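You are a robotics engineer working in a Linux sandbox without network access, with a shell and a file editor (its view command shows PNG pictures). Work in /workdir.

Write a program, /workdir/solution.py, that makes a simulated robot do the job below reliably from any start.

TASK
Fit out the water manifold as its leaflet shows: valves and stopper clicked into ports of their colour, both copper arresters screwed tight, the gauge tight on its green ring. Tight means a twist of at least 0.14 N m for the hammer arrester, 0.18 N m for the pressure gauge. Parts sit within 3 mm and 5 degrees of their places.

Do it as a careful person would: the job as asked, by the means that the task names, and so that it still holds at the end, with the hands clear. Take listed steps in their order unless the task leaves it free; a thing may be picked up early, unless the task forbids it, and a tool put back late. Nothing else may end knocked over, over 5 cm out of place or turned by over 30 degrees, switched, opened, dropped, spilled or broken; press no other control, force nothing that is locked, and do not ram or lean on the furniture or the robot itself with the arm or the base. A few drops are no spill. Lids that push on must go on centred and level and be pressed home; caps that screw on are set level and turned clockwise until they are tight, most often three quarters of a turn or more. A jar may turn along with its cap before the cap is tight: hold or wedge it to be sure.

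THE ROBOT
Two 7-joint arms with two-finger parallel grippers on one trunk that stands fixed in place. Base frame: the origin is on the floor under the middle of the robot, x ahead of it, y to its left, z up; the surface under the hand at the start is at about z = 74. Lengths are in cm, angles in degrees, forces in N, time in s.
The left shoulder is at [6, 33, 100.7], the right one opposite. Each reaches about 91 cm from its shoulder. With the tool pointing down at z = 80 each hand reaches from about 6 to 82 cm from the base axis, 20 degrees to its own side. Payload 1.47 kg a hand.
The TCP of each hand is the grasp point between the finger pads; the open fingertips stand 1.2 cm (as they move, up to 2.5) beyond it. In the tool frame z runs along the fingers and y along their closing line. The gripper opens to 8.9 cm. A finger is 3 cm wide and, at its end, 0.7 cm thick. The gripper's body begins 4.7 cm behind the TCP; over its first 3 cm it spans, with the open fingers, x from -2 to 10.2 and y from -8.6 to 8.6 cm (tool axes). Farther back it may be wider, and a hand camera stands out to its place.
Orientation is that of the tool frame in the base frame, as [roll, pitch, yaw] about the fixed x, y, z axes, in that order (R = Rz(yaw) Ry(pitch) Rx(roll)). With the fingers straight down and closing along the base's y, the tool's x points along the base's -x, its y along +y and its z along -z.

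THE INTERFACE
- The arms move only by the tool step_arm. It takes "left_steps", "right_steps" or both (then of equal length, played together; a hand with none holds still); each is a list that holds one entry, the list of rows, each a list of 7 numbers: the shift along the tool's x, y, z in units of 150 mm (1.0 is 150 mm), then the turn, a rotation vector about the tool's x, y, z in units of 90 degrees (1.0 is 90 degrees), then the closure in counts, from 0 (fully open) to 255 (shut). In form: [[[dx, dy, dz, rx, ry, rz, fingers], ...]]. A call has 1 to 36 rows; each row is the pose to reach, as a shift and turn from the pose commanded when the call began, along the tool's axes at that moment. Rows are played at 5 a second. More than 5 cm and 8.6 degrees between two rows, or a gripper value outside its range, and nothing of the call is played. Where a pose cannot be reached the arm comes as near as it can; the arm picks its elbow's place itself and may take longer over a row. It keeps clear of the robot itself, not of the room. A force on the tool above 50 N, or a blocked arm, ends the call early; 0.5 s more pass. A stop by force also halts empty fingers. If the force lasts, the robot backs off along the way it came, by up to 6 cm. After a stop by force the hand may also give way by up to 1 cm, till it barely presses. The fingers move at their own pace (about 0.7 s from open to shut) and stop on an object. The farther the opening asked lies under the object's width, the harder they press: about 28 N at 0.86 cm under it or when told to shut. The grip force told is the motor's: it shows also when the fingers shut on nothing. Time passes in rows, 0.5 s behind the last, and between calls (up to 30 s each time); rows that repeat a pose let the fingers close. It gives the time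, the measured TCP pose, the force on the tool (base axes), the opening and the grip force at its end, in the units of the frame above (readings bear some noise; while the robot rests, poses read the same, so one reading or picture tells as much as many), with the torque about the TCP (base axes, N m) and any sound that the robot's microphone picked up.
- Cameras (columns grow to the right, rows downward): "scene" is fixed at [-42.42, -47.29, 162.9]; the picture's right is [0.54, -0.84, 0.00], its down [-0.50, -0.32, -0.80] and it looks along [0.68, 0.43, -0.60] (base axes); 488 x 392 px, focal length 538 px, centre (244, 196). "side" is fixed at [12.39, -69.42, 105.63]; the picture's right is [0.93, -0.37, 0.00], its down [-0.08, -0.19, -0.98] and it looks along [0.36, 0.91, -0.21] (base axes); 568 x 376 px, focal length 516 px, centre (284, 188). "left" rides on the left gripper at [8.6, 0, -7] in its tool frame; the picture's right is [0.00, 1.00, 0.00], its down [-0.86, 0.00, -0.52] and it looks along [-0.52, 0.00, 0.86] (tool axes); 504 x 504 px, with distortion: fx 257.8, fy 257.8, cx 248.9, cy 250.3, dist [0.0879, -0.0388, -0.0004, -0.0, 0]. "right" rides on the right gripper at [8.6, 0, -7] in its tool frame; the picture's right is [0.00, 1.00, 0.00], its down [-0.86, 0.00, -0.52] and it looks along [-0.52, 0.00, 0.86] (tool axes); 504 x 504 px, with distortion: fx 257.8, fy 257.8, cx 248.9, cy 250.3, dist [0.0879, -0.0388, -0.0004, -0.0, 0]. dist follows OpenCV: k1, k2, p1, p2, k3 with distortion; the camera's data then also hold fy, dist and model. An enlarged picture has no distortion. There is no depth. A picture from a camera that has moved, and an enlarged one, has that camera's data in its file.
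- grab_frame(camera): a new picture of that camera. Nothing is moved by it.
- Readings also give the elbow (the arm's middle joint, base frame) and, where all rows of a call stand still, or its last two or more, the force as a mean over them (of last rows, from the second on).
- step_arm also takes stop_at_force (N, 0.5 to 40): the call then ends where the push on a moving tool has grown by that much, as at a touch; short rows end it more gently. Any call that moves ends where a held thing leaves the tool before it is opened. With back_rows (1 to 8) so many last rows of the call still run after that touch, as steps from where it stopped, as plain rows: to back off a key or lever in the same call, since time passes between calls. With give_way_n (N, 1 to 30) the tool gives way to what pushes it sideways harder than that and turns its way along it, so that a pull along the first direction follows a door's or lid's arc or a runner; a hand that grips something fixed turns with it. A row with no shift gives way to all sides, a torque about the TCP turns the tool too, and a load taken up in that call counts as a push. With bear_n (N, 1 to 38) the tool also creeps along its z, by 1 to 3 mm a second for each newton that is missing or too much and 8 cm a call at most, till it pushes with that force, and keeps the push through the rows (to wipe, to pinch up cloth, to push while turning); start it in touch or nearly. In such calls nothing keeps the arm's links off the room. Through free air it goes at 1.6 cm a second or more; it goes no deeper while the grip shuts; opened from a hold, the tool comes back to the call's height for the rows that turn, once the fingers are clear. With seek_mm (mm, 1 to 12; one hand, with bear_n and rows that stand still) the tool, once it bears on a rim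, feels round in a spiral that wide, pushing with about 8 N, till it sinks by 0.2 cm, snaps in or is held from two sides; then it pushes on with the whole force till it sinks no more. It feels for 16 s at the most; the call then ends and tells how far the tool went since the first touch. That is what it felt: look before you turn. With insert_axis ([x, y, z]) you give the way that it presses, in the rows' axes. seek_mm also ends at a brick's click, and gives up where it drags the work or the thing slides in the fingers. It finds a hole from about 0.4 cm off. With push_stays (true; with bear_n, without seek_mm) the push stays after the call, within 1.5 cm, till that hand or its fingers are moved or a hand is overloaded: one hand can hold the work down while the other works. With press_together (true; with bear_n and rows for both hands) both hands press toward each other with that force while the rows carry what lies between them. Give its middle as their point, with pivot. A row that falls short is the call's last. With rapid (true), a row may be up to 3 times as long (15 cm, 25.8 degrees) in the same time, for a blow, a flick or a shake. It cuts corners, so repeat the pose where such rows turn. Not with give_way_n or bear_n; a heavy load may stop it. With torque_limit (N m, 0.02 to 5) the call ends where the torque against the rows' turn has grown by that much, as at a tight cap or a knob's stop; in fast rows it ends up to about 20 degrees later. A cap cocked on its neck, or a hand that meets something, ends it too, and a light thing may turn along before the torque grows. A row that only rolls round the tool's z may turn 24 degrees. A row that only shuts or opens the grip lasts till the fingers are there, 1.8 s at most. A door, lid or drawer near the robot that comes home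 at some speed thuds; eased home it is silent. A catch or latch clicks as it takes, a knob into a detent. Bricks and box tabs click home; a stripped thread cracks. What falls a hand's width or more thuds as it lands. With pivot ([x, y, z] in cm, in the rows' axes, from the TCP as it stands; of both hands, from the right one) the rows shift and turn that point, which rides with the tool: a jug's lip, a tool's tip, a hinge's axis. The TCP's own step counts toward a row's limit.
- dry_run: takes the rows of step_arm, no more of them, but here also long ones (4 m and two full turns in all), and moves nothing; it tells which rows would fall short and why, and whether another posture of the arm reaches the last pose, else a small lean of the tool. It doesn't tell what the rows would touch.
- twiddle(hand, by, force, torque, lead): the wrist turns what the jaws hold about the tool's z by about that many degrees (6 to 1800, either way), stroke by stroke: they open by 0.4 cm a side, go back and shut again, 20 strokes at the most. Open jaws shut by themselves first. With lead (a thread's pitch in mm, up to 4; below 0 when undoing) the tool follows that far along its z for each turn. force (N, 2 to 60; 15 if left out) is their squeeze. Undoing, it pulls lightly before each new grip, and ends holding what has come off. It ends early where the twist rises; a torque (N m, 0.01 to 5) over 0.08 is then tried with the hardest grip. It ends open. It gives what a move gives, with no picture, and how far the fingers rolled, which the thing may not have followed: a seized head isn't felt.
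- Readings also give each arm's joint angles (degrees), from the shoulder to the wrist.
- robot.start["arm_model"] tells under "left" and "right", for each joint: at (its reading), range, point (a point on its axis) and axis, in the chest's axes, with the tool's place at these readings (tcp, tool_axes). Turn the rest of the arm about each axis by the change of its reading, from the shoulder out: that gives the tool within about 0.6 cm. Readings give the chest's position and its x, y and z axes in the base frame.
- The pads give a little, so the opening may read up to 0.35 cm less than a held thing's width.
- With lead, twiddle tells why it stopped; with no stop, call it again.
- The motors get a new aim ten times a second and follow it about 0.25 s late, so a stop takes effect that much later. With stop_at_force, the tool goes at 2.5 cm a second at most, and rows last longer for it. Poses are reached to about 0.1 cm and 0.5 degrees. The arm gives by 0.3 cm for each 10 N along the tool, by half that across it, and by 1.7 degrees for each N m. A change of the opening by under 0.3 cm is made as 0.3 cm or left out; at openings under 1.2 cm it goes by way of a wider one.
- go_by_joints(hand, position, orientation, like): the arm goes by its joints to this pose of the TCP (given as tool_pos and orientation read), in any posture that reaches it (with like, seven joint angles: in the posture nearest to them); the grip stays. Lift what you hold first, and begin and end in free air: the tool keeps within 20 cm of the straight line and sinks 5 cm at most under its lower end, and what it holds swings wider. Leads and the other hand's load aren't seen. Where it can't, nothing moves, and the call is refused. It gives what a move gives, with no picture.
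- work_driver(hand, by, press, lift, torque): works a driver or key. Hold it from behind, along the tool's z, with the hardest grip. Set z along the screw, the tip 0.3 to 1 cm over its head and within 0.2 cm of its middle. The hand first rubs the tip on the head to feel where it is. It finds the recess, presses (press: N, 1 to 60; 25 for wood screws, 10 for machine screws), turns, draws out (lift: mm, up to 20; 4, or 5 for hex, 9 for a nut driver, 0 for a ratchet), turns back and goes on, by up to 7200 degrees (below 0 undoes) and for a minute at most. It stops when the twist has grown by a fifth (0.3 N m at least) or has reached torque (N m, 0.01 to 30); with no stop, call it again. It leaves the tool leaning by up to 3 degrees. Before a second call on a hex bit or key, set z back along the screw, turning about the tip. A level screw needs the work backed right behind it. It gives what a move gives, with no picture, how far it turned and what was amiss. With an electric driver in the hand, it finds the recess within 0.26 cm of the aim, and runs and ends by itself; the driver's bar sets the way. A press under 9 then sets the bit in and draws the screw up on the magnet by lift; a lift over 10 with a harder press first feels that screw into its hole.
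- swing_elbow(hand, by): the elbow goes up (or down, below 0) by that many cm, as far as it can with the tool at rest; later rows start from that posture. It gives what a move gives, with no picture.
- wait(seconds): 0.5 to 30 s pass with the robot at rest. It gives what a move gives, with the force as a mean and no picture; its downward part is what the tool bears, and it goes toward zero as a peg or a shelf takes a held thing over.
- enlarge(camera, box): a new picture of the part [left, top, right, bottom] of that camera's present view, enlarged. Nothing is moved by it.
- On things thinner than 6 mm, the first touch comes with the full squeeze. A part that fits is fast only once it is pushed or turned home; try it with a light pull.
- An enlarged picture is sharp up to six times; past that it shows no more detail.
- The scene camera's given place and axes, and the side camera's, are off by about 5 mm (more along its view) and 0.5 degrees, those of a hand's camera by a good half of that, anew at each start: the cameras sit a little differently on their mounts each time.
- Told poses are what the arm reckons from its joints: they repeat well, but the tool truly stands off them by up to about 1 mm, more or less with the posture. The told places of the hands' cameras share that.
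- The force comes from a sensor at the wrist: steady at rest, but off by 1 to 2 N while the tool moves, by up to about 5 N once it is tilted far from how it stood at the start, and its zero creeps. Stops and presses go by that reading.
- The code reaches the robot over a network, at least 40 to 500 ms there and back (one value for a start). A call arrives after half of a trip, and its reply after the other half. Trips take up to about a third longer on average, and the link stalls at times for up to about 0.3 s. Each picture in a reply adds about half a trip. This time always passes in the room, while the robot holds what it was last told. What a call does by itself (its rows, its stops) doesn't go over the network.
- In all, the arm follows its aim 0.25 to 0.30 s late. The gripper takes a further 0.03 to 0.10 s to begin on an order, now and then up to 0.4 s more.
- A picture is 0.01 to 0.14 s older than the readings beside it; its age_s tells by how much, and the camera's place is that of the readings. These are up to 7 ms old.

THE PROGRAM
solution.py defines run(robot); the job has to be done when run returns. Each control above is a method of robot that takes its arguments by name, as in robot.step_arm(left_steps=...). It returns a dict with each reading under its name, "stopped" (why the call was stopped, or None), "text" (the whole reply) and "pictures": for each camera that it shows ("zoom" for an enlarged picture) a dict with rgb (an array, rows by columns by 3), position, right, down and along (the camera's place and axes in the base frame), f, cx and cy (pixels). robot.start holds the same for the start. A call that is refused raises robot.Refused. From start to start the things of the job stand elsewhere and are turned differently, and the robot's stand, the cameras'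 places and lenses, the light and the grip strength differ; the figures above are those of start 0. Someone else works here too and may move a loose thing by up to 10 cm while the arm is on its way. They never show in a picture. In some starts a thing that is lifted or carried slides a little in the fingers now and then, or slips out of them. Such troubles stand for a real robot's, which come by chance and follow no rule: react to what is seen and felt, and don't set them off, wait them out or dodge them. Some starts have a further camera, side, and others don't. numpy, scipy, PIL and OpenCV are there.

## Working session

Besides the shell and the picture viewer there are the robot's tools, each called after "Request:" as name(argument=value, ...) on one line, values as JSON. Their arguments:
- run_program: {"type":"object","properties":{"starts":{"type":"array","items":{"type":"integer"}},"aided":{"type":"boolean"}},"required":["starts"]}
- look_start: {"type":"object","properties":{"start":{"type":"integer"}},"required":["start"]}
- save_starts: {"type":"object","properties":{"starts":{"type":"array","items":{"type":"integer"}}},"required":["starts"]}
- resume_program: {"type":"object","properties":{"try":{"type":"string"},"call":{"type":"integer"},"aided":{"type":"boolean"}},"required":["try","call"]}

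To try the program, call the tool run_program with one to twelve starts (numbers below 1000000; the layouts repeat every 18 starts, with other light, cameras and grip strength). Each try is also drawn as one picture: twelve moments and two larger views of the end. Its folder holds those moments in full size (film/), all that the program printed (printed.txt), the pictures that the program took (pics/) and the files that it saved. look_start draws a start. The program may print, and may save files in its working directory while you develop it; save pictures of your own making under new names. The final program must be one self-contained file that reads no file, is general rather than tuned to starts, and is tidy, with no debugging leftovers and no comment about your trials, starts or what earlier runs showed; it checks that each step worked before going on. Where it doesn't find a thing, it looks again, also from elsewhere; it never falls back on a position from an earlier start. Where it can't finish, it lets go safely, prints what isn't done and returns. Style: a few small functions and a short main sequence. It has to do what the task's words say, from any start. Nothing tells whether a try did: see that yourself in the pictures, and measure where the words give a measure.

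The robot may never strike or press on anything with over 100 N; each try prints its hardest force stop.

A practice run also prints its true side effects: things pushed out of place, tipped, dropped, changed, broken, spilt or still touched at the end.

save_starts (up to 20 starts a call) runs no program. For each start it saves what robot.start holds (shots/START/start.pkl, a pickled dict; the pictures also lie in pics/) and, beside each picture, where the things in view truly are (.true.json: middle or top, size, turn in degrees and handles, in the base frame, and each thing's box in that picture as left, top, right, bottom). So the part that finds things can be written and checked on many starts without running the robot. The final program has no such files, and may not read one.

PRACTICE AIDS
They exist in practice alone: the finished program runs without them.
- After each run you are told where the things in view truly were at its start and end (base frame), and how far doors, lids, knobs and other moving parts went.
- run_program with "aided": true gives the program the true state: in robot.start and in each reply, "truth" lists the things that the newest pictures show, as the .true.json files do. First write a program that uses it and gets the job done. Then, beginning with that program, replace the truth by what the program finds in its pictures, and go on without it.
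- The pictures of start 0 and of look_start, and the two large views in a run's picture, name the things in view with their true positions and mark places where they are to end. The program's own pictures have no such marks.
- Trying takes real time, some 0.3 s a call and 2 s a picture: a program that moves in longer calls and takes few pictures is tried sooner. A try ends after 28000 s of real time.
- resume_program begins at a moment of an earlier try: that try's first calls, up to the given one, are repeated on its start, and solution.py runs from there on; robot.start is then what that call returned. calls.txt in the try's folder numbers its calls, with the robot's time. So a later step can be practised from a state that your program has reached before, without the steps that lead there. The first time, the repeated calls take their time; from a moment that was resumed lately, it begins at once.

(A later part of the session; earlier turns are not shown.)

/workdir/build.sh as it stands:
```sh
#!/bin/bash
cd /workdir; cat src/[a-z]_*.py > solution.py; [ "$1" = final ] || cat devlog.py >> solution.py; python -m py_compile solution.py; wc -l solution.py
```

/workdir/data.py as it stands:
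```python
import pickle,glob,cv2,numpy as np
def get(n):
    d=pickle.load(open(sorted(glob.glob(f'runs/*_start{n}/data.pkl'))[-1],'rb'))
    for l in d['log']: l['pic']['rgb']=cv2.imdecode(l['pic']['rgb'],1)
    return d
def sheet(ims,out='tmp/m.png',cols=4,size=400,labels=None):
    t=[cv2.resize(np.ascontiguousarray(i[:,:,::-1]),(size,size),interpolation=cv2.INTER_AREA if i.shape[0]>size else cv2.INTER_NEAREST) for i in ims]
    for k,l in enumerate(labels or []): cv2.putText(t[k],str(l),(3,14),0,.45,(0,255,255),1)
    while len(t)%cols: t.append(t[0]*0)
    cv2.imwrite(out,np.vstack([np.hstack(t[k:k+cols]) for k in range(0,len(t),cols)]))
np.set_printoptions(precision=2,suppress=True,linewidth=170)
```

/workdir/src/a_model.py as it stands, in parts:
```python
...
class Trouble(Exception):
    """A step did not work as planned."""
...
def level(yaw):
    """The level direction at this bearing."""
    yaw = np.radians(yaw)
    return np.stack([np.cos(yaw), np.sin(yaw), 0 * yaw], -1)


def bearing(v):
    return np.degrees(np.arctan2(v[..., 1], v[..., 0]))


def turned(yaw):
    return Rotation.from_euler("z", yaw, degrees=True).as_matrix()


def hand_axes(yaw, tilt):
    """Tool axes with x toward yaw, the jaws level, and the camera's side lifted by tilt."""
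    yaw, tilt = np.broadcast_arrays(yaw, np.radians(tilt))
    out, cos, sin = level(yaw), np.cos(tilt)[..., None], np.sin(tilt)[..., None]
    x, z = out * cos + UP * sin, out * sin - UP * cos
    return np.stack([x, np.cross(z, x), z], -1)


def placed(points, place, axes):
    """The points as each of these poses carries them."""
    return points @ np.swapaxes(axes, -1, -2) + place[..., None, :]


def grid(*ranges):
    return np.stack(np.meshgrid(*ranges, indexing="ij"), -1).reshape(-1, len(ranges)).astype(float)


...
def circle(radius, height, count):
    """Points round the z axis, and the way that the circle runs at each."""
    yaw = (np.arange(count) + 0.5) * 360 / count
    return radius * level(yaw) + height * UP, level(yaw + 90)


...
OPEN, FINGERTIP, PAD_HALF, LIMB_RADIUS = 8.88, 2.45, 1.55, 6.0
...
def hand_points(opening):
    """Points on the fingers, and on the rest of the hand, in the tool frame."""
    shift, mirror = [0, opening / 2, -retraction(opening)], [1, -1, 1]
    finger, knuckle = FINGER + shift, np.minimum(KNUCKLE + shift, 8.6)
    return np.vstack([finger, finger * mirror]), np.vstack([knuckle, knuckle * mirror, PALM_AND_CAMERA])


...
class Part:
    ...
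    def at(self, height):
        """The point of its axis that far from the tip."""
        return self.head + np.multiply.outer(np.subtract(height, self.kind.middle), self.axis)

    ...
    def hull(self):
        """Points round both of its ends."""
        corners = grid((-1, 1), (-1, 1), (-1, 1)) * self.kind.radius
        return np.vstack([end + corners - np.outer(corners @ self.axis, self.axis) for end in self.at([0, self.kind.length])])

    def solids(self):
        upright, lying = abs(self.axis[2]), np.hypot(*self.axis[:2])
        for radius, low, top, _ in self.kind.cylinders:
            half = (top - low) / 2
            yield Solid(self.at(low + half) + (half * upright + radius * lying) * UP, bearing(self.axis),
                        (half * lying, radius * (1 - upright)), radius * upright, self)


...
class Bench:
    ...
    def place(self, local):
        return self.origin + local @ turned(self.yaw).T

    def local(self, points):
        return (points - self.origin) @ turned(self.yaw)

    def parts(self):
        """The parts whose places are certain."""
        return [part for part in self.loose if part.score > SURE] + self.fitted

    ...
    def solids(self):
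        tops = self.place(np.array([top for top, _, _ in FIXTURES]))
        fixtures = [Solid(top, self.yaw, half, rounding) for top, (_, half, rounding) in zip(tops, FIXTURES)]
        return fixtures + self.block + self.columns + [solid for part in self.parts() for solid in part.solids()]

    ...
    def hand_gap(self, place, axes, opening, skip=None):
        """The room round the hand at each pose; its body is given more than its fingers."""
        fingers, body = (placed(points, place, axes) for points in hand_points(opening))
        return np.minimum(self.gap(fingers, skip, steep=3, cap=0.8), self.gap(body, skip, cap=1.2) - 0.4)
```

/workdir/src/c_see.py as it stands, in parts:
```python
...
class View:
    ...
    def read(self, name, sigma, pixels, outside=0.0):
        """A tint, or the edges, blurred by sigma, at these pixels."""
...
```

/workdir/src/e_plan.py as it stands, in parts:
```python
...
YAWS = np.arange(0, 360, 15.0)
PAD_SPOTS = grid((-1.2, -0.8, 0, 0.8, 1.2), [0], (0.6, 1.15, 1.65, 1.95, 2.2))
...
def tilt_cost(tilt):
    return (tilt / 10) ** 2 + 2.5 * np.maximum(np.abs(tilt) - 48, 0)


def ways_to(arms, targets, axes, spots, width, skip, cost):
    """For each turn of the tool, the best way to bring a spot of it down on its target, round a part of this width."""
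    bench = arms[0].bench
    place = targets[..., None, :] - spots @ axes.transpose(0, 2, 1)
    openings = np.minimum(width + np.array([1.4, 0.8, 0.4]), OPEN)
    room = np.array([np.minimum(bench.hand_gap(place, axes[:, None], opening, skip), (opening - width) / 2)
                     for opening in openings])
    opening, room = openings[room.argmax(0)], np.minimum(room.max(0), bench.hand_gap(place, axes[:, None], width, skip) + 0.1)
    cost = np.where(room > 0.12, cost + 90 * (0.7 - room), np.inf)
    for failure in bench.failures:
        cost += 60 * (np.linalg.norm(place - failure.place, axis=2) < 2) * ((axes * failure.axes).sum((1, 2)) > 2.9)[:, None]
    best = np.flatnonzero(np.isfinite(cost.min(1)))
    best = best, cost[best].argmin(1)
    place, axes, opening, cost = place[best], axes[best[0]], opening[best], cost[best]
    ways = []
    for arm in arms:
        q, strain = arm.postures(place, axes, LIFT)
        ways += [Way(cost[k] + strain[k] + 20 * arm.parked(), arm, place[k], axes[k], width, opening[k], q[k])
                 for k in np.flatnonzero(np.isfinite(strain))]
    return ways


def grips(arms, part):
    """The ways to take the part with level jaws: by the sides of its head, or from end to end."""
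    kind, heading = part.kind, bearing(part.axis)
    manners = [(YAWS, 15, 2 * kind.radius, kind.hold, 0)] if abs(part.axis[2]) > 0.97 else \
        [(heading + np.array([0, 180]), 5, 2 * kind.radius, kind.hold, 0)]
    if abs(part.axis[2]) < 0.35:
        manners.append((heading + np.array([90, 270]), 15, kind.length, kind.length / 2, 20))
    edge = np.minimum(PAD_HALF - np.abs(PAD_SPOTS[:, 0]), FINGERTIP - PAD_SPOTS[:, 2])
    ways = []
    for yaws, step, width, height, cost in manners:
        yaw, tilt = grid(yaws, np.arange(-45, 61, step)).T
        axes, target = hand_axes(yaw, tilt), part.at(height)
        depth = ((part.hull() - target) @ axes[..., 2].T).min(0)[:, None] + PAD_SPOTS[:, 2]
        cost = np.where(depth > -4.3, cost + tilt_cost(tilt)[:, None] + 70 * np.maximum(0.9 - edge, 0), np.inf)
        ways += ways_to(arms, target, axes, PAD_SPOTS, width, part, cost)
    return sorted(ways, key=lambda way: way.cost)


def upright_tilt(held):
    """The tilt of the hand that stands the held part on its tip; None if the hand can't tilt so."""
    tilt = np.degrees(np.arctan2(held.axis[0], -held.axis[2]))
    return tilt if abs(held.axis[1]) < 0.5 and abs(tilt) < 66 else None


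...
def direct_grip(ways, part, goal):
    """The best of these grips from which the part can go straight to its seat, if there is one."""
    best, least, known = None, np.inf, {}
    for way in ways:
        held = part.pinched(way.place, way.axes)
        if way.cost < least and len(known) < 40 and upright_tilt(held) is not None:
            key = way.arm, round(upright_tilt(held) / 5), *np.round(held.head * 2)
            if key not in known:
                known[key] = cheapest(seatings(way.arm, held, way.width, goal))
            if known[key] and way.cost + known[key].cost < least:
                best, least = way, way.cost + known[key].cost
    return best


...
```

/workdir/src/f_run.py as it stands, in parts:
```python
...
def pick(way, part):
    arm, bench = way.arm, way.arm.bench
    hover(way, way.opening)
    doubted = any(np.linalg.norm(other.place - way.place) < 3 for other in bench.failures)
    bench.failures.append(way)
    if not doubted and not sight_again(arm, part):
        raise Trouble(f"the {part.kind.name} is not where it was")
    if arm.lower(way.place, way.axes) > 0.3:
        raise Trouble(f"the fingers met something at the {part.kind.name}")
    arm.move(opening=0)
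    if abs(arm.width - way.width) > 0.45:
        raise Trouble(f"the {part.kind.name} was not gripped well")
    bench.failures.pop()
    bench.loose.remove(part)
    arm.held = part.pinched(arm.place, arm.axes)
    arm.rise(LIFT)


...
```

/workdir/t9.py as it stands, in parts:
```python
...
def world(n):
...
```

```bash
cd /workdir; python - <<'EOF'
s=open('src/e_plan.py').read()
i=s.index('def grips('); j=s.index('def upright_tilt')
s=s[:i]+'''def grips_at(arms, part, height, width, yaws, step, skip):
    """The ways to take the part at this height from its tip, with the jaws level."""
    yaw, tilt = grid(yaws, np.arange(-45, 61, step)).T
    axes, target = hand_axes(yaw, tilt), part.at(height)
    edge = np.minimum(PAD_HALF - np.abs(PAD_SPOTS[:, 0]), FINGERTIP - PAD_SPOTS[:, 2])
    off_palm = ((part.hull() - target) @ axes[..., 2].T).min(0)[:, None] + PAD_SPOTS[:, 2] > -4.3
    cost = np.where(off_palm, tilt_cost(tilt)[:, None] + 70 * np.maximum(0.9 - edge, 0), np.inf)
    return ways_to(arms, target, axes, PAD_SPOTS, width, skip, cost)


def grips(arms, part):
    """The ways to take the part, best first: by its head, from end to end, or else by its thinner bits."""
    kind, across = part.kind, bearing(part.axis) + np.array([0, 180])
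    yaws, step = (YAWS, 15) if abs(part.axis[2]) > 0.97 else (across, 5)
    ways = grips_at(arms, part, kind.hold, 2 * kind.radius, yaws, step, part)
    if abs(part.axis[2]) < 0.35:
        ways += grips_at(arms, part, kind.length / 2, kind.length, across + 90, 15, part)
    for radius, low, top, _ in kind.cylinders if all(way.cost > 120 for way in ways) else ():
        ways += [way._replace(cost=way.cost + 20)
                 for way in grips_at(arms, part, (low + top) / 2, 2 * radius + 0.2, across, 10, None)]
    return sorted(ways, key=lambda way: way.cost)


'''+s[j:]
s=s.replace("cost = np.where(room > 0.12, cost","cost = np.where(room > max(0.12 - 0.06 * len(bench.failures), -0.2), cost")
s=s.replace("if way.cost < least and len(known) < 40 and upright_tilt(held) is not None:","if way.cost < least and len(known) < 40 and way.width == 2 * part.kind.radius and upright_tilt(held) is not None:")
open('src/e_plan.py','w').write(s)
EOF
./build.sh; (python t9.py 18 22 23 > tmp/a.txt 2>&1 & python t9.py 25 26 > tmp/b.txt 2>&1; wait); cat tmp/a.txt tmp/b.txt | grep -v "direct . c[0-9][0-9] .*-> . c[0-9][0-9] " | cut -c1-150; python t11.py 18
```

```text
1316 solution.py
== 18 {} 13
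red v [-11.   3.   1.] h-114 z-0.0 2.6+0.0s NO GRIP
stopp [-2. 32.  1.] h-20 z0.0 0.4+0.3s direct l c48 y-20 t-25 o1.4 w2.4 -> l c117 y0 t65 o1.4 w2.4
blue  [-10.  11.   2.] h104 z0.0 2.7+0.2s RELAY l c187 y14 t60 o0.8 w4.7 -> l c-55 y-60 t60 o1.4 w4.7[-12.9  -29.58   3.57]
arres [ -8. -19.   1.] h133 z-0.0 0.5+0.4s RELAY l c34 y-137 t0 o1.1 w7.8 -> l c-57 y-150 t0 o1.1 w7.8[ -6.56 -26.76   1.92] turn l c10 y0 t0 o0.9 w2.
== 22 {} 15
red v [-10.  -1.   1.] h-90 z0.0 1.6+0.2s RELAY l c65 y0 t0 o0.8 w4.7 -> l c-60 y-165 t0 o1.4 w4.7[ -9.85 -31.18   2.59]
stopp [-10.  20.   1.] h12 z0.0 0.4+0.2s direct l c108 y12 t-40 o0.8 w2.4 -> l c47 y0 t47 o1.4 w2.4
blue  [-1. 24.  1.] h-3 z0.0 0.4+0.3s direct l c37 y-3 t-25 o1.4 w2.8 -> l c109 y15 t64 o1.4 w2.8
blue  [-8. -5.  2.] h78 z0.0 0.6+0.1s RELAY l c83 y78 t5 o0.4 w2.8 -> l c-65 y0 t5 o1.4 w2.8[ -9.86 -26.     3.03]
arres [-26.   8.   1.] h92 z0.0 0.6+0.1s NO GRIP turn l c10 y0 t0 o0.9 w2.5 arc120.0
arres [-26.  -2.   1.] h92 z-0.0 0.5+0.3s RELAY r c65 y-178 t0 o0.4 w7.8 -> r c-55 y-165 t0 o1.1 w7.8[-20.77 -12.85   1.92] turn l c10 y0 t0 o0.9 w2.5
== 23 {} 13
red v [-10.   9.   2.] h-83 z0.2 1.9+0.0s NO GRIP
red v [-10.  25.   1.] h130 z0.0 0.3+0.1s direct l c57 y130 t-25 o1.4 w2.8 -> l c103 y0 t65 o1.4 w2.8
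== 25 {} 14
red v [-11.  18.   1.] h87 z0.0 0.7+0.2s RELAY l c75 y-3 t0 o1.4 w4.7 -> l c-20 y90 t0 o1.4 w4.7[ 4.44 24.8   2.58]
red v [-25.   7.   2.] h-125 z0.0 0.3+0.9s direct r c113 y55 t45 o0.4 w2.8 -> r c39 y-90 t-44 o1.4 w2.8
red v [-13.  28.   1.] h50 z-0.0 0.9+0.2s RELAY l c27 y140 t0 o1.4 w4.7 -> l c-53 y-15 t0 o1.4 w4.7[-12.62  29.39   3.1 ]
blue  [-1. 30.  2.] h39 z0.1 0.3+0.1s RELAY l c29 y129 t15 o1.4 w4.7 -> l c-61 y-15 t15 o1.4 w4.7[-7.04 29.5   3.01]
blue  [-11.  -2.   1.] h-150 z-0.0 3.5+0.0s NO GRIP
== 26 {} 17
blue  [-26.  11.   1.] h-114 z0.0 0.4+0.6s direct r c101 y66 t50 o0.8 w2.8 -> r c36 y-150 t-40 o1.4 w2.8
blue  [-10.  -1.   1.] h90 z0.0 0.6+0.2s RELAY l c46 y180 t-15 o1.4 w4.7 -> l c-59 y165 t-15 o1.4 w4.7[ -1.79 -33.28   3.03]
arres [ 1. 22.  1.] h1 z-0.0 0.6+0.3s RELAY l c92 y1 t5 o0.8 w2.8 -> l c-51 y0 t5 o1.4 w2.8[-19.05 -23.99   2.97] turn l c10 y0 t0 o0.9 w2.5 arc120.0
106 red valve, attempt 1: there is no way to grip the red valve
133 red valve, attempt 1: there is no way to grip the red valve
135 red valve, attempt 2: there is no way to grip the red valve
146 red valve, attempt 3: the red valve was not gripped well
160 red valve, attempt 4: the red valve was not gripped well
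599 END fitted 12 pics 68 cpu 44 real 34
```

```bash
cd /workdir; cat > t12.py <<'EOF'
from t9 import *
def topview(b,c,pts=None,S=28):
    im=np.full((400,400,3),255,np.uint8); P=lambda p:np.round(200+S*(np.asarray(p)[...,:2]-c[:2])*[1,-1]).astype(np.int32)
    for s in sorted(b.solids(),key=lambda s:s.top[2]):
        a=np.radians(np.arange(0,360,10)+5); q=np.stack([np.sign(np.cos(a))*s.half[0]+s.rounding*np.cos(a),np.sign(np.sin(a))*s.half[1]+s.rounding*np.sin(a),0*a],1)
        g=int(np.clip(240-35*(s.top[2]-74),30,255)); cv2.fillPoly(im,[P(s.top+q@turned(s.yaw).T)],(g,g,255) if s.owner else (g,g,g))
    for p in [] if pts is None else pts:
        if p[2]<79.5: cv2.circle(im,tuple(P(p).tolist()),2,(255,0,0) if p[2]<76.2 else (0,200,0),-1)
    return im
ims=[];lab=[]
for n,loc in ((18,(-11,3,1)),(23,(-10,9,2)),(25,(-11,-2,1))):
    b,arms=world(n); p=min(b.parts(),key=lambda p:np.linalg.norm(b.local(p.head)-loc)); k=p.kind; ac=bearing(p.axis)+np.array([0,180])
    for h,w,yaws,skip in ((k.hold,2.8,ac,p),(k.length/2,k.length,ac+90,p),(1.87,2.44,ac,None),(0.31,1.6,ac,None)):
        yaw,tilt=grid(yaws,np.arange(-45,61,5)).T; axes=hand_axes(yaw,tilt); place=p.at(h)-PAD_SPOTS@axes.transpose(0,2,1)
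        r=np.minimum(b.hand_gap(place,axes[:,None],w+.4,skip),b.hand_gap(place,axes[:,None],w,skip)+.1); i,j=np.unravel_index(r.argmax(),r.shape)
        ims.append(topview(b,p.head,placed(np.vstack(hand_points(w+.4)),place[i,j],axes[i]))); lab.append(f'{n} h{h:.1f} room{r.max():.2f} t{tilt[i]} {PAD_SPOTS[j]}')
for i,l in zip(ims,lab): cv2.putText(i,l,(3,14),0,.45,(0,0,0),1)
sheet(ims,cols=4,size=360)
EOF
python t12.py
```

```text
(no output)
```

View /workdir/tmp/m.png

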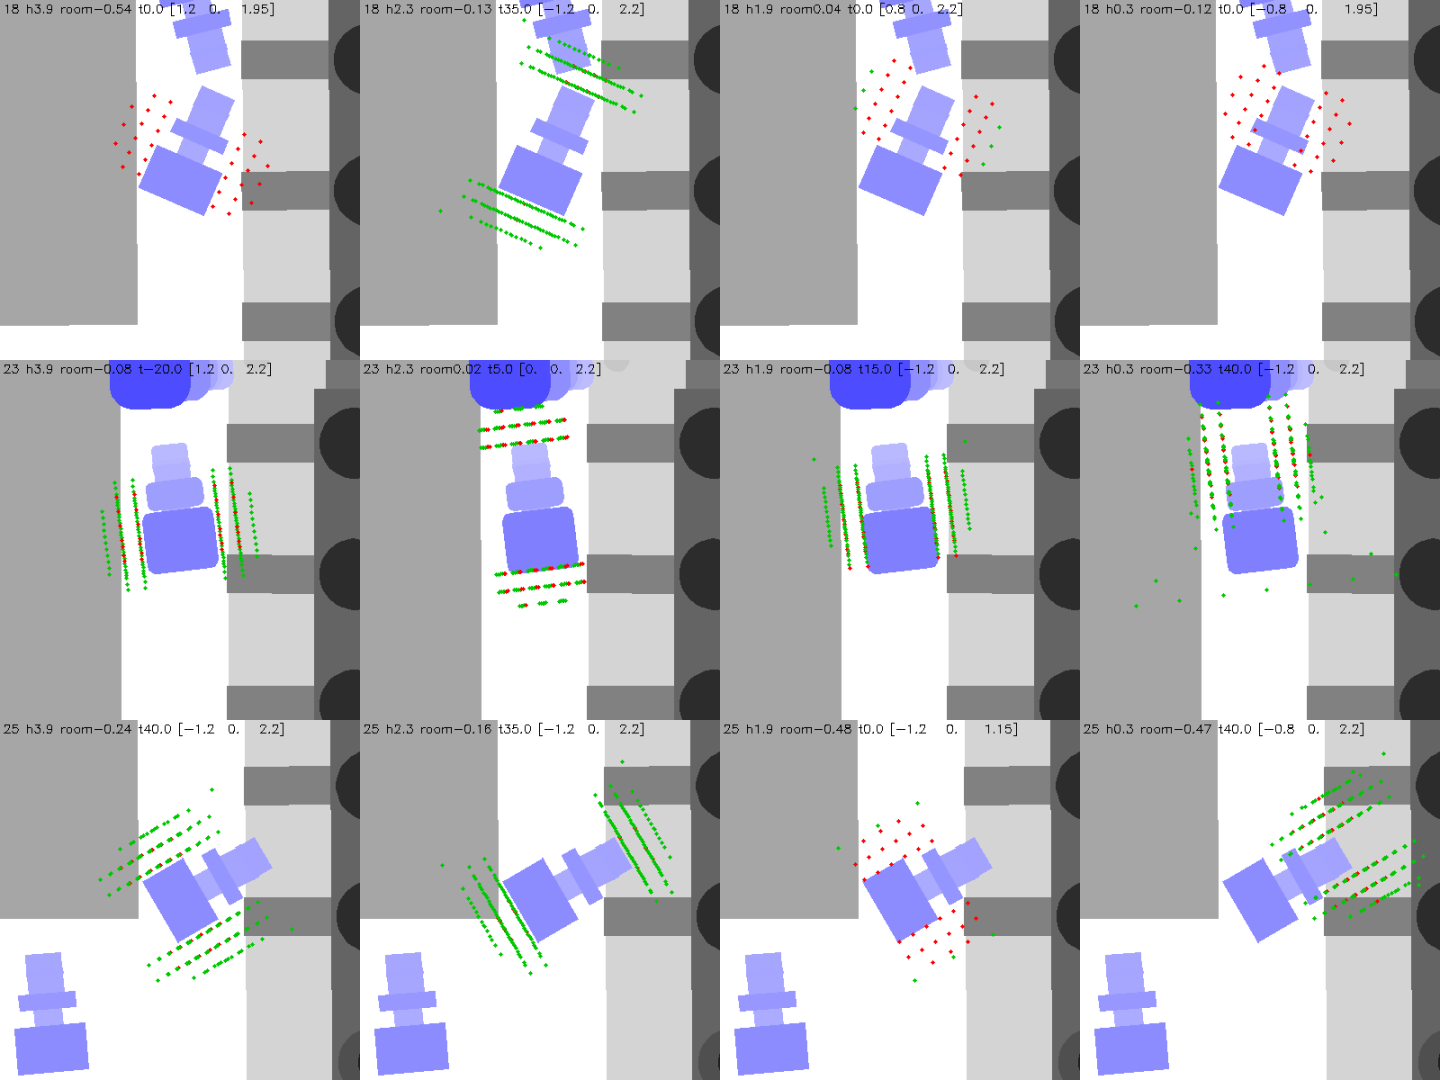

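```bash
cd /workdir; python - <<'EOF'
s=open('src/e_plan.py').read()
i=s.index('    for radius, low, top, _ in kind.cylinders if all('); j=s.index('    return sorted(ways, key')
s=s[:i]+'''    if all(way.cost > 120 for way in ways):
        for (radius, low, top, _), skew in product([bit for bit in kind.cylinders if bit[0] > 1], np.arange(-30, 31, 10)):
            width = np.abs(level(skew)) @ [2 * radius, min(top - low, 2 * PAD_HALF), 0] + 0.2
            ways += [way._replace(cost=way.cost + 20 + abs(skew))
                     for way in grips_at(arms, part, (low + top) / 2, width, across + skew, 10, None)]
'''+s[j:]
s=s.replace("by its head, from end to end, or else by its thinner bits.","square on its head, from end to end, or else askew or by its collar.")
open('src/e_plan.py','w').write(s)
s=open('src/f_run.py').read()
s=s.replace('''    if abs(arm.width - way.width) > 0.45:
        raise Trouble(f"the {part.kind.name} was''','''    if not -0.9 < arm.width - way.width < 0.4:
        raise Trouble(f"the {part.kind.name} was''')
open('src/f_run.py','w').write(s)
EOF
./build.sh; (python t9.py 18 22 > tmp/a.txt 2>&1 & python t9.py 23 25 > tmp/b.txt 2>&1; wait); cat tmp/a.txt tmp/b.txt | grep -v "direct" | cut -c1-130
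```

```text
1318 solution.py
== 18 {} 13
red v [-11.   3.   1.] h-114 z-0.0 3.9+0.0s NO GRIP
blue  [-10.  11.   2.] h104 z0.0 4.4+0.3s RELAY l c187 y14 t60 o0.8 w4.7 -> l c-55 y-60 t60 o1.4 w4.7[-12.9  -29.58   3.57]
arres [ -8. -19.   1.] h133 z-0.0 0.4+0.2s RELAY l c34 y-137 t0 o1.1 w7.8 -> l c-57 y-150 t0 o1.1 w7.8[ -6.56 -26.76   1.92] turn 
== 22 {} 15
red v [-10.  -1.   1.] h-90 z0.0 0.6+0.2s RELAY l c65 y0 t0 o0.8 w4.7 -> l c-60 y-165 t0 o1.4 w4.7[ -9.85 -31.18   2.59]
blue  [-8. -5.  2.] h78 z0.0 0.8+0.1s RELAY l c83 y78 t5 o0.4 w2.8 -> l c-65 y0 t5 o1.4 w2.8[ -9.86 -26.     3.03]
arres [-26.   8.   1.] h92 z0.0 2.8+0.3s RELAY r c108 y82 t5 o0.4 w3.0 -> r c-66 y105 t4 o1.4 w3.0[-15.77 -16.59   2.92] turn l c1
arres [-26.  -2.   1.] h92 z-0.0 1.2+0.4s RELAY r c65 y-178 t0 o0.4 w7.8 -> r c-55 y-165 t0 o1.1 w7.8[-20.77 -12.85   1.92] turn l
== 23 {} 13
red v [-10.   9.   2.] h-83 z0.2 4.4+0.0s NO GRIP
== 25 {} 14
red v [-11.  18.   1.] h87 z0.0 0.5+0.2s RELAY l c75 y-3 t0 o1.4 w4.7 -> l c-20 y90 t0 o1.4 w4.7[ 4.44 24.8   2.58]
red v [-13.  28.   1.] h50 z-0.0 0.7+0.2s RELAY l c27 y140 t0 o1.4 w4.7 -> l c-53 y-15 t0 o1.4 w4.7[-12.62  29.39   3.1 ]
blue  [-1. 30.  2.] h39 z0.1 0.4+0.1s RELAY l c29 y129 t15 o1.4 w4.7 -> l c-61 y-15 t15 o1.4 w4.7[-7.04 29.5   3.01]
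blue  [-11.  -2.   1.] h-150 z-0.0 4.4+0.2s RELAY l c199 y10 t45 o0.8 w3.4 -> l c-61 y15 t44 o1.4 w3.4[-7.64 25.83  3.87]
```

Request:
run_program(starts=[19,21,23], aided=true)

```text
start 19: the program ran to its end; ended at 379 s after 212 calls; force stops 0; side effects: none; picture: runs/018_start19/film.png
truly, at the start (base frame, cm): sealing ring middle [41.9, -8.5, 74.4], turned -89.0 degrees; valve cartridge middle [54.5, 35.2, 75.4], turned -41.0 degrees; valve cartridge middle [39.7, 32.5, 75.3], turned 71.0 degrees; valve cartridge middle [33.2, -2.1, 75.3], turned -144.0 degrees; blanking stopper middle [50.0, 41.5, 75.2], turned 161.0 degrees; valve cartridge middle [46.2, 24.4, 75.5], turned -166.0 degrees; valve cartridge middle [48.3, -1.2, 76.2], turned -16.0 degrees; valve cartridge middle [41.1, 43.5, 75.4], turned -144.0 degrees; valve cartridge middle [31.2, 22.9, 75.3], turned 173.0 degrees; hammer arrester middle [41.4, 1.5, 77.9], turned -100.0 degrees; hammer arrester middle [48.9, -15.3, 75.3], turned -119.0 degrees; pressure gauge middle [34.3, -10.8, 76.2], turned 47.0 degrees; valve block middle [38.3, 18.5, 75.0], turned -90.0 degrees; green mailer left inner wall middle [45.0, -34.1, 74.1], turned to 0.0 degrees (shut 90.0, open 0.0); leaflet middle [78.1, 16.1, 87.3], turned -91.0 degrees; green mailer left wall top middle [45.0, -37.5, 74.1], turned to 0.0 degrees (shut 90.0, open 0.0)
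truly, at the end (base frame, cm): sealing ring middle [41.9, -8.5, 74.4], turned -89.0 degrees; valve cartridge middle [54.5, 35.2, 75.4], turned -41.0 degrees; valve cartridge middle [39.7, 32.5, 75.3], turned 71.0 degrees; valve cartridge middle [33.2, -2.1, 75.3], turned -144.0 degrees; blanking stopper middle [50.0, 41.5, 75.2], turned 161.0 degrees; valve cartridge middle [46.2, 24.4, 75.5], turned -166.0 degrees; valve cartridge middle [48.3, -1.2, 76.2], turned -16.0 degrees; valve cartridge middle [41.1, 43.5, 75.4], turned -144.0 degrees; valve cartridge middle [40.7, -20.2, 75.2], turned -73.0 degrees; hammer arrester middle [41.4, 1.5, 77.9], turned -100.0 degrees; hammer arrester middle [48.9, -15.3, 75.3], turned -119.0 degrees; pressure gauge middle [34.3, -10.8, 76.2], turned 47.0 degrees
truly, parts that move: green mailer left inner wall turns from 90 (shut) to 0 (open) degrees: 0 at the start, 0 to 0 on the way, 0 at the end; green mailer left wall top turns from 90 (shut) to 0 (open) degrees: 0 at the start, 0 to 0 on the way, 0 at the end; green mailer left front ear turns from 90 (shut) to 0 (open) degrees: -0 at the start, -0 to -0 on the way, -0 at the end; green mailer left outer wall turns from 90 (shut) to 0 (open) degrees: -0 at the start, -0 to -0 on the way, -0 at the end
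168 red valve, attempt 1: it found no way there; nothing moved
195 red valve, attempt 2: it found no way there; nothing moved
223 red valve, attempt 3: it found no way there; nothing moved
251 red valve, attempt 4: it found no way there; nothing moved
279 red valve, attempt 5: it found no way there; nothing moved
307 red valve, attempt 6: it found no way there; nothing moved
336 red valve, attempt 7: it found no way there; nothing moved
364 red valve, attempt 8: it found no way there; nothing moved
364 Stopped: the red valve could not be fitted. Not fitted: red valve, red valve, red valve, stopper, blue valve, blue valve, blue valve, blue valve, ring, arrester, arre
378 END fitted 0 pics 57 cpu 29 real 612

start 21: the program ran to its end; ended at 2153 s after 1443 calls; force stops 0; side effects: none; picture: runs/018_start21/film.png
truly, at the start (base frame, cm): sealing ring middle [40.6, -14.2, 74.4], turned -36.0 degrees; valve cartridge middle [42.1, 37.7, 75.4], turned -159.0 degrees; valve cartridge middle [34.1, 37.0, 75.3], turned 158.0 degrees; valve cartridge middle [42.9, -0.1, 76.2], turned 72.0 degrees; blanking stopper middle [39.2, -11.2, 75.1], turned 61.0 degrees; valve cartridge middle [48.9, 31.6, 75.3], turned -106.0 degrees; valve cartridge middle [25.7, 22.7, 75.4], turned -100.0 degrees; valve cartridge middle [25.6, 0.4, 75.4], turned -105.0 degrees; valve cartridge middle [40.5, 22.8, 75.4], turned -104.0 degrees; hammer arrester middle [41.1, -23.1, 75.3], turned -163.0 degrees; hammer arrester middle [51.2, -11.9, 75.3], turned -95.0 degrees; pressure gauge middle [32.5, -14.0, 76.2], turned 178.0 degrees; valve block middle [33.3, 18.5, 75.0], turned -90.0 degrees; green mailer left inner wall middle [40.0, -34.1, 74.1], turned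 to 0.0 degrees (shut 90.0, open 0.0); key tin middle [55.0, -34.0, 74.8], turned -87.0 degrees; green mailer left wall top middle [40.0, -37.5, 74.1], turned to 0.0 degrees (shut 90.0, open 0.0)
truly, at the end (base frame, cm): sealing ring middle [40.6, -14.2, 74.4], turned -36.0 degrees; valve cartridge middle [42.1, 37.7, 75.4], turned -159.0 degrees; valve cartridge middle [54.4, 23.0, 80.4], turned 164.0 degrees; valve cartridge middle [42.9, -0.1, 76.2], turned 72.0 degrees; blanking stopper middle [54.4, 12.6, 79.9], turned 159.0 degrees; valve cartridge middle [54.4, 7.4, 80.4], turned -89.0 degrees; valve cartridge middle [25.7, 22.7, 75.4], turned -100.0 degrees; valve cartridge middle [25.6, 0.4, 75.4], turned -105.0 degrees; valve cartridge middle [54.4, 17.8, 80.4], turned -128.0 degrees; hammer arrester middle [41.1, -23.1, 75.3], turned -163.0 degrees; hammer arrester middle [51.2, -11.9, 75.3], turned -95.0 degrees; pressure gauge middle [31.2, -9.7, 76.2], turned -76.0 degrees
truly, parts that move: green mailer left inner wall turns from 90 (shut) to 0 (open) degrees: 0 at the start, 0 to 0 on the way, 0 at the end; green mailer left wall top turns from 90 (shut) to 0 (open) degrees: 0 at the start, 0 to 0 on the way, 0 at the end; green mailer left outer wall turns from 90 (shut) to 0 (open) degrees: -0 at the start, -0 to -0 on the way, -0 at the end; green mailer left front ear turns from 90 (shut) to 0 (open) degrees: -0 at the start, -0 to -0 on the way, -0 at the end; green mailer left back ear turns from 90 (shut) to 0 (open) degrees: 0 at the start, 0 to 0 on the way, 0 at the end; green mailer left lid wing turns from 90 (shut) to 0 (open) degrees: 0 at the start, 0 to 0 on the way, 0 at the end; green mailer front wall turns from 90 (shut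) to 0 (open) degrees: 0 at the start, 0 to 0 on the way, 0 at the end; green mailer tuck flap turns from 90 (shut) to 0 (open) degrees: -0 at the start, -0 to -0 on the way, -0 at the end
295 stopper, attempt 1: it found no way there; nothing moved
670 stopper, attempt 3: the gauge slipped out of the fingers
977 stopper, attempt 4: there is no way to grip the stopper
1354 stopper, attempt 5: the stopper is not where it was
1548 stopper, attempt 6: there is no way to grip the stopper
1961 stopper, attempt 7: the stopper is not where it was
2148 stopper, attempt 8: the stopper was not gripped well
2148 Stopped: the stopper could not be fitted. Not fitted: stopper, blue valve, blue valve, blue valve, blue valve, ring, arrester, arrester, gauge
2152 END fitted 3 pics 651 cpu 435 real 3227

start 23: the program ran to its end; ended at 259 s after 163 calls; force stops 0; side effects: mf valve1 is still touched; picture: runs/018_start23/film.png
truly, at the start (base frame, cm): sealing ring middle [37.0, 36.0, 74.4], turned -93.0 degrees; valve cartridge middle [50.5, 25.8, 76.0], turned -111.0 degrees; valve cartridge middle [50.5, 20.5, 75.3], turned 97.0 degrees; valve cartridge middle [53.8, 3.9, 77.1], turned 94.0 degrees; blanking stopper middle [36.5, 4.2, 75.2], turned -171.0 degrees; valve cartridge middle [43.2, 39.8, 75.3], turned 116.0 degrees; valve cartridge middle [40.6, 21.3, 76.9], turned -132.0 degrees; valve cartridge middle [53.0, -17.0, 75.4], turned 116.0 degrees; valve cartridge middle [51.5, 33.2, 75.3], turned -141.0 degrees; hammer arrester middle [55.3, 40.2, 75.3], turned 15.0 degrees; hammer arrester middle [49.0, -6.4, 75.3], turned -24.0 degrees; pressure gauge middle [42.9, -2.4, 76.2], turned -89.0 degrees; valve block middle [43.3,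 18.5, 75.0], turned -90.0 degrees
truly, at the end (base frame, cm): sealing ring middle [37.0, 36.0, 74.4], turned -93.0 degrees; valve cartridge middle [50.5, 25.8, 85.0], turned -112.0 degrees; valve cartridge middle [50.0, 20.2, 75.3], turned -177.0 degrees; valve cartridge middle [53.8, 3.9, 77.1], turned 94.0 degrees; blanking stopper middle [36.5, 4.2, 75.2], turned -171.0 degrees; valve cartridge middle [64.4, 23.0, 80.4], turned 120.0 degrees; valve cartridge middle [40.6, 21.3, 76.9], turned -132.0 degrees; valve cartridge middle [53.0, -17.0, 75.4], turned 116.0 degrees; valve cartridge middle [64.4, 17.8, 80.4], turned 99.0 degrees; hammer arrester middle [55.3, 40.2, 75.3], turned 15.0 degrees; hammer arrester middle [49.0, -6.4, 75.3], turned -24.0 degrees; pressure gauge middle [42.9, -2.4, 76.2], turned -89.0 degrees; valve block middle [43.3, 18.5, 75.0], turned -90.0 degrees; leaflet middle [86.4, 12.1, 87.3], turned -75.0 degrees
truly, parts that move: green mailer left inner wall turns from 90 (shut) to 0 (open) degrees: 0 at the start, 0 to 0 on the way, 0 at the end; green mailer left wall top turns from 90 (shut) to 0 (open) degrees: 0 at the start, 0 to 0 on the way, 0 at the end; green mailer left front ear turns from 90 (shut) to 0 (open) degrees: -0 at the start, -0 to -0 on the way, -0 at the end; green mailer left outer wall turns from 90 (shut) to 0 (open) degrees: -0 at the start, -0 to -0 on the way, -0 at the end
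183 red valve, attempt 1: the red valve did not go in
256 red valve, attempt 1: it found no way there; nothing moved
256 red valve, attempt 2: it found no way there; nothing moved
256 red valve, attempt 3: it found no way there; nothing moved
256 red valve, attempt 4: it found no way there; nothing moved
256 red valve, attempt 5: it found no way there; nothing moved
256 red valve, attempt 6: it found no way there; nothing moved
256 red valve, attempt 7: it found no way there; nothing moved
256 red valve, attempt 8: it found no way there; nothing moved
256 Stopped: the red valve could not be fitted. Not fitted: red valve, stopper, blue valve, blue valve, blue valve, blue valve, ring, arrester, arrester, gauge
256 END fitted 2 pics 51 cpu 29 real 474
```

```bash
cd /workdir; grep -n -B12 -m1 REFUSED runs/018_start19/log.txt | cut -c1-200; grep -n -B6 -m1 REFUSED runs/018_start21/log.txt | cut -c1-200;  grep -n -B6 -m1 REFUSED runs/018_start23/log.txt | cut -c1-200
```

```text
126- 153.7   = <right c38 [-17.48 -30.06   3.1 ] yaw-0 tilt40 w2.8/4.2 q[55, -7, 0, 167, 81, -32, -31]> (0.5s)
127- 153.7   pick <right c38 [-17.48 -30.06   3.1 ] yaw-0 tilt40 w2.8/4.2 q[55, -7, 0, 167, 81, -32, -31]> <red valve [-16.96 -30.06   1.32] [-1.    0.01  0.01] 0.76 err[ 0.1   0.09 -0.  ] tilt90/90>
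128- 157.5    #89 step r [-20.44 -23.54  17.31] [-179.8, 0.0, 0.0] w4.25 F[0.0, 0.1, 0.3] T-0.01   
129- 160.2    #90 go_b r [-17.47 -30.03  12.02] [-179.9, -40.1, -0.2] w4.25 dq3   
130- 160.2    sight_again right <red valve [-16.96 -30.06   1.32] [-1.    0.01  0.01] 0.76 err[ 0.1   0.09 -0.  ] tilt90/90>
131- 160.2     #91 pic36 right
132- 160.2       one view <red valve [-16.95 -30.12   1.3 ] [-1.   -0.    0.01] 0.80 err[ 0.11  0.03 -0.02] tilt90/90>
133- 160.2    = True (0.2s)
134- 165.2    #92 step r [-17.49 -30.03   3.05] [-180.0, -40.2, -0.3] w4.25 F[1.2, -0.4, 0.6] T0.06 {'stop_at_force': 6}  
135- 166.9    #93 step r [-17.49 -30.02   3.07] [-179.9, -40.2, -0.3] w2.63 F[1.3, -0.3, 1.0] T0.06   
136- 168.6    #94 step r [-17.49 -30.07  12.09] [-179.9, -40.1, -0.3] w2.63 F[1.0, -0.5, 0.1] T0.06   
137- 168.6   insert right <red valve [ 3.4  13.35  7.78] [0. 0. 1.] 1.00 err[  4.91 -12.09   4.92] tilt0/90>
138: 168.6    REFUSED go_by_joints it found no way there; nothing moved
270- 286.2    = True (0.1s)
271- 291.0    #162 step l [-10.87 -21.37   4.06] [-179.7, 25.1, -30.2] w3.79 F[-0.3, 0.1, 0.1] T0.0 {'stop_at_force': 6}  
272- 292.1    #163 step l [-10.87 -21.37   4.08] [-179.7, 25.0, -30.2] w2.28 F[-0.5, 0.3, 0.1] T0.01   
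273- 293.7    #164 step l [-10.89 -21.33  13.03] [-179.7, 25.1, -30.2] w2.28 F[-0.4, 0.6, -0.4] T0.02   
274- 293.7   insert left <stopper [3.4  2.95 6.49] [0. 0. 1.] 1.00 err[15.29 23.75 -4.43] tilt0/90>
275- 295.7    #165 go_b l [  2.57 -13.87  11.72] [153.3, -5.4, -12.6] w2.28 dq3   
276: 295.7    REFUSED go_by_joints it found no way there; nothing moved
252- 249.4       one view <blue valve [-11.54  16.14   2.98] [-0.75 -0.02  0.66] 0.80 err[ 0.09 -0.03 -0.01] tilt49/50>
253- 249.4    = True (0.1s)
254- 253.8    #152 step l [-11.46  16.17   4.62] [-180.0, 5.0, 0.5] w4.16 F[0.1, -0.1, 0.5] T0.0 {'stop_at_force': 6}  
255- 255.0    #153 step l [-11.47  16.17   4.62] [-180.0, 5.0, 0.5] w2.75 F[0.2, 0.0, 0.3] T0.01   
256- 256.4    #154 step l [-11.5   16.16  13.6 ] [-180.0, 5.0, 0.5] w2.75 F[0.2, -0.3, -0.1] T0.01   
257- 256.4   lay_down  left
258: 256.4    REFUSED go_by_joints it found no way there; nothing moved
```

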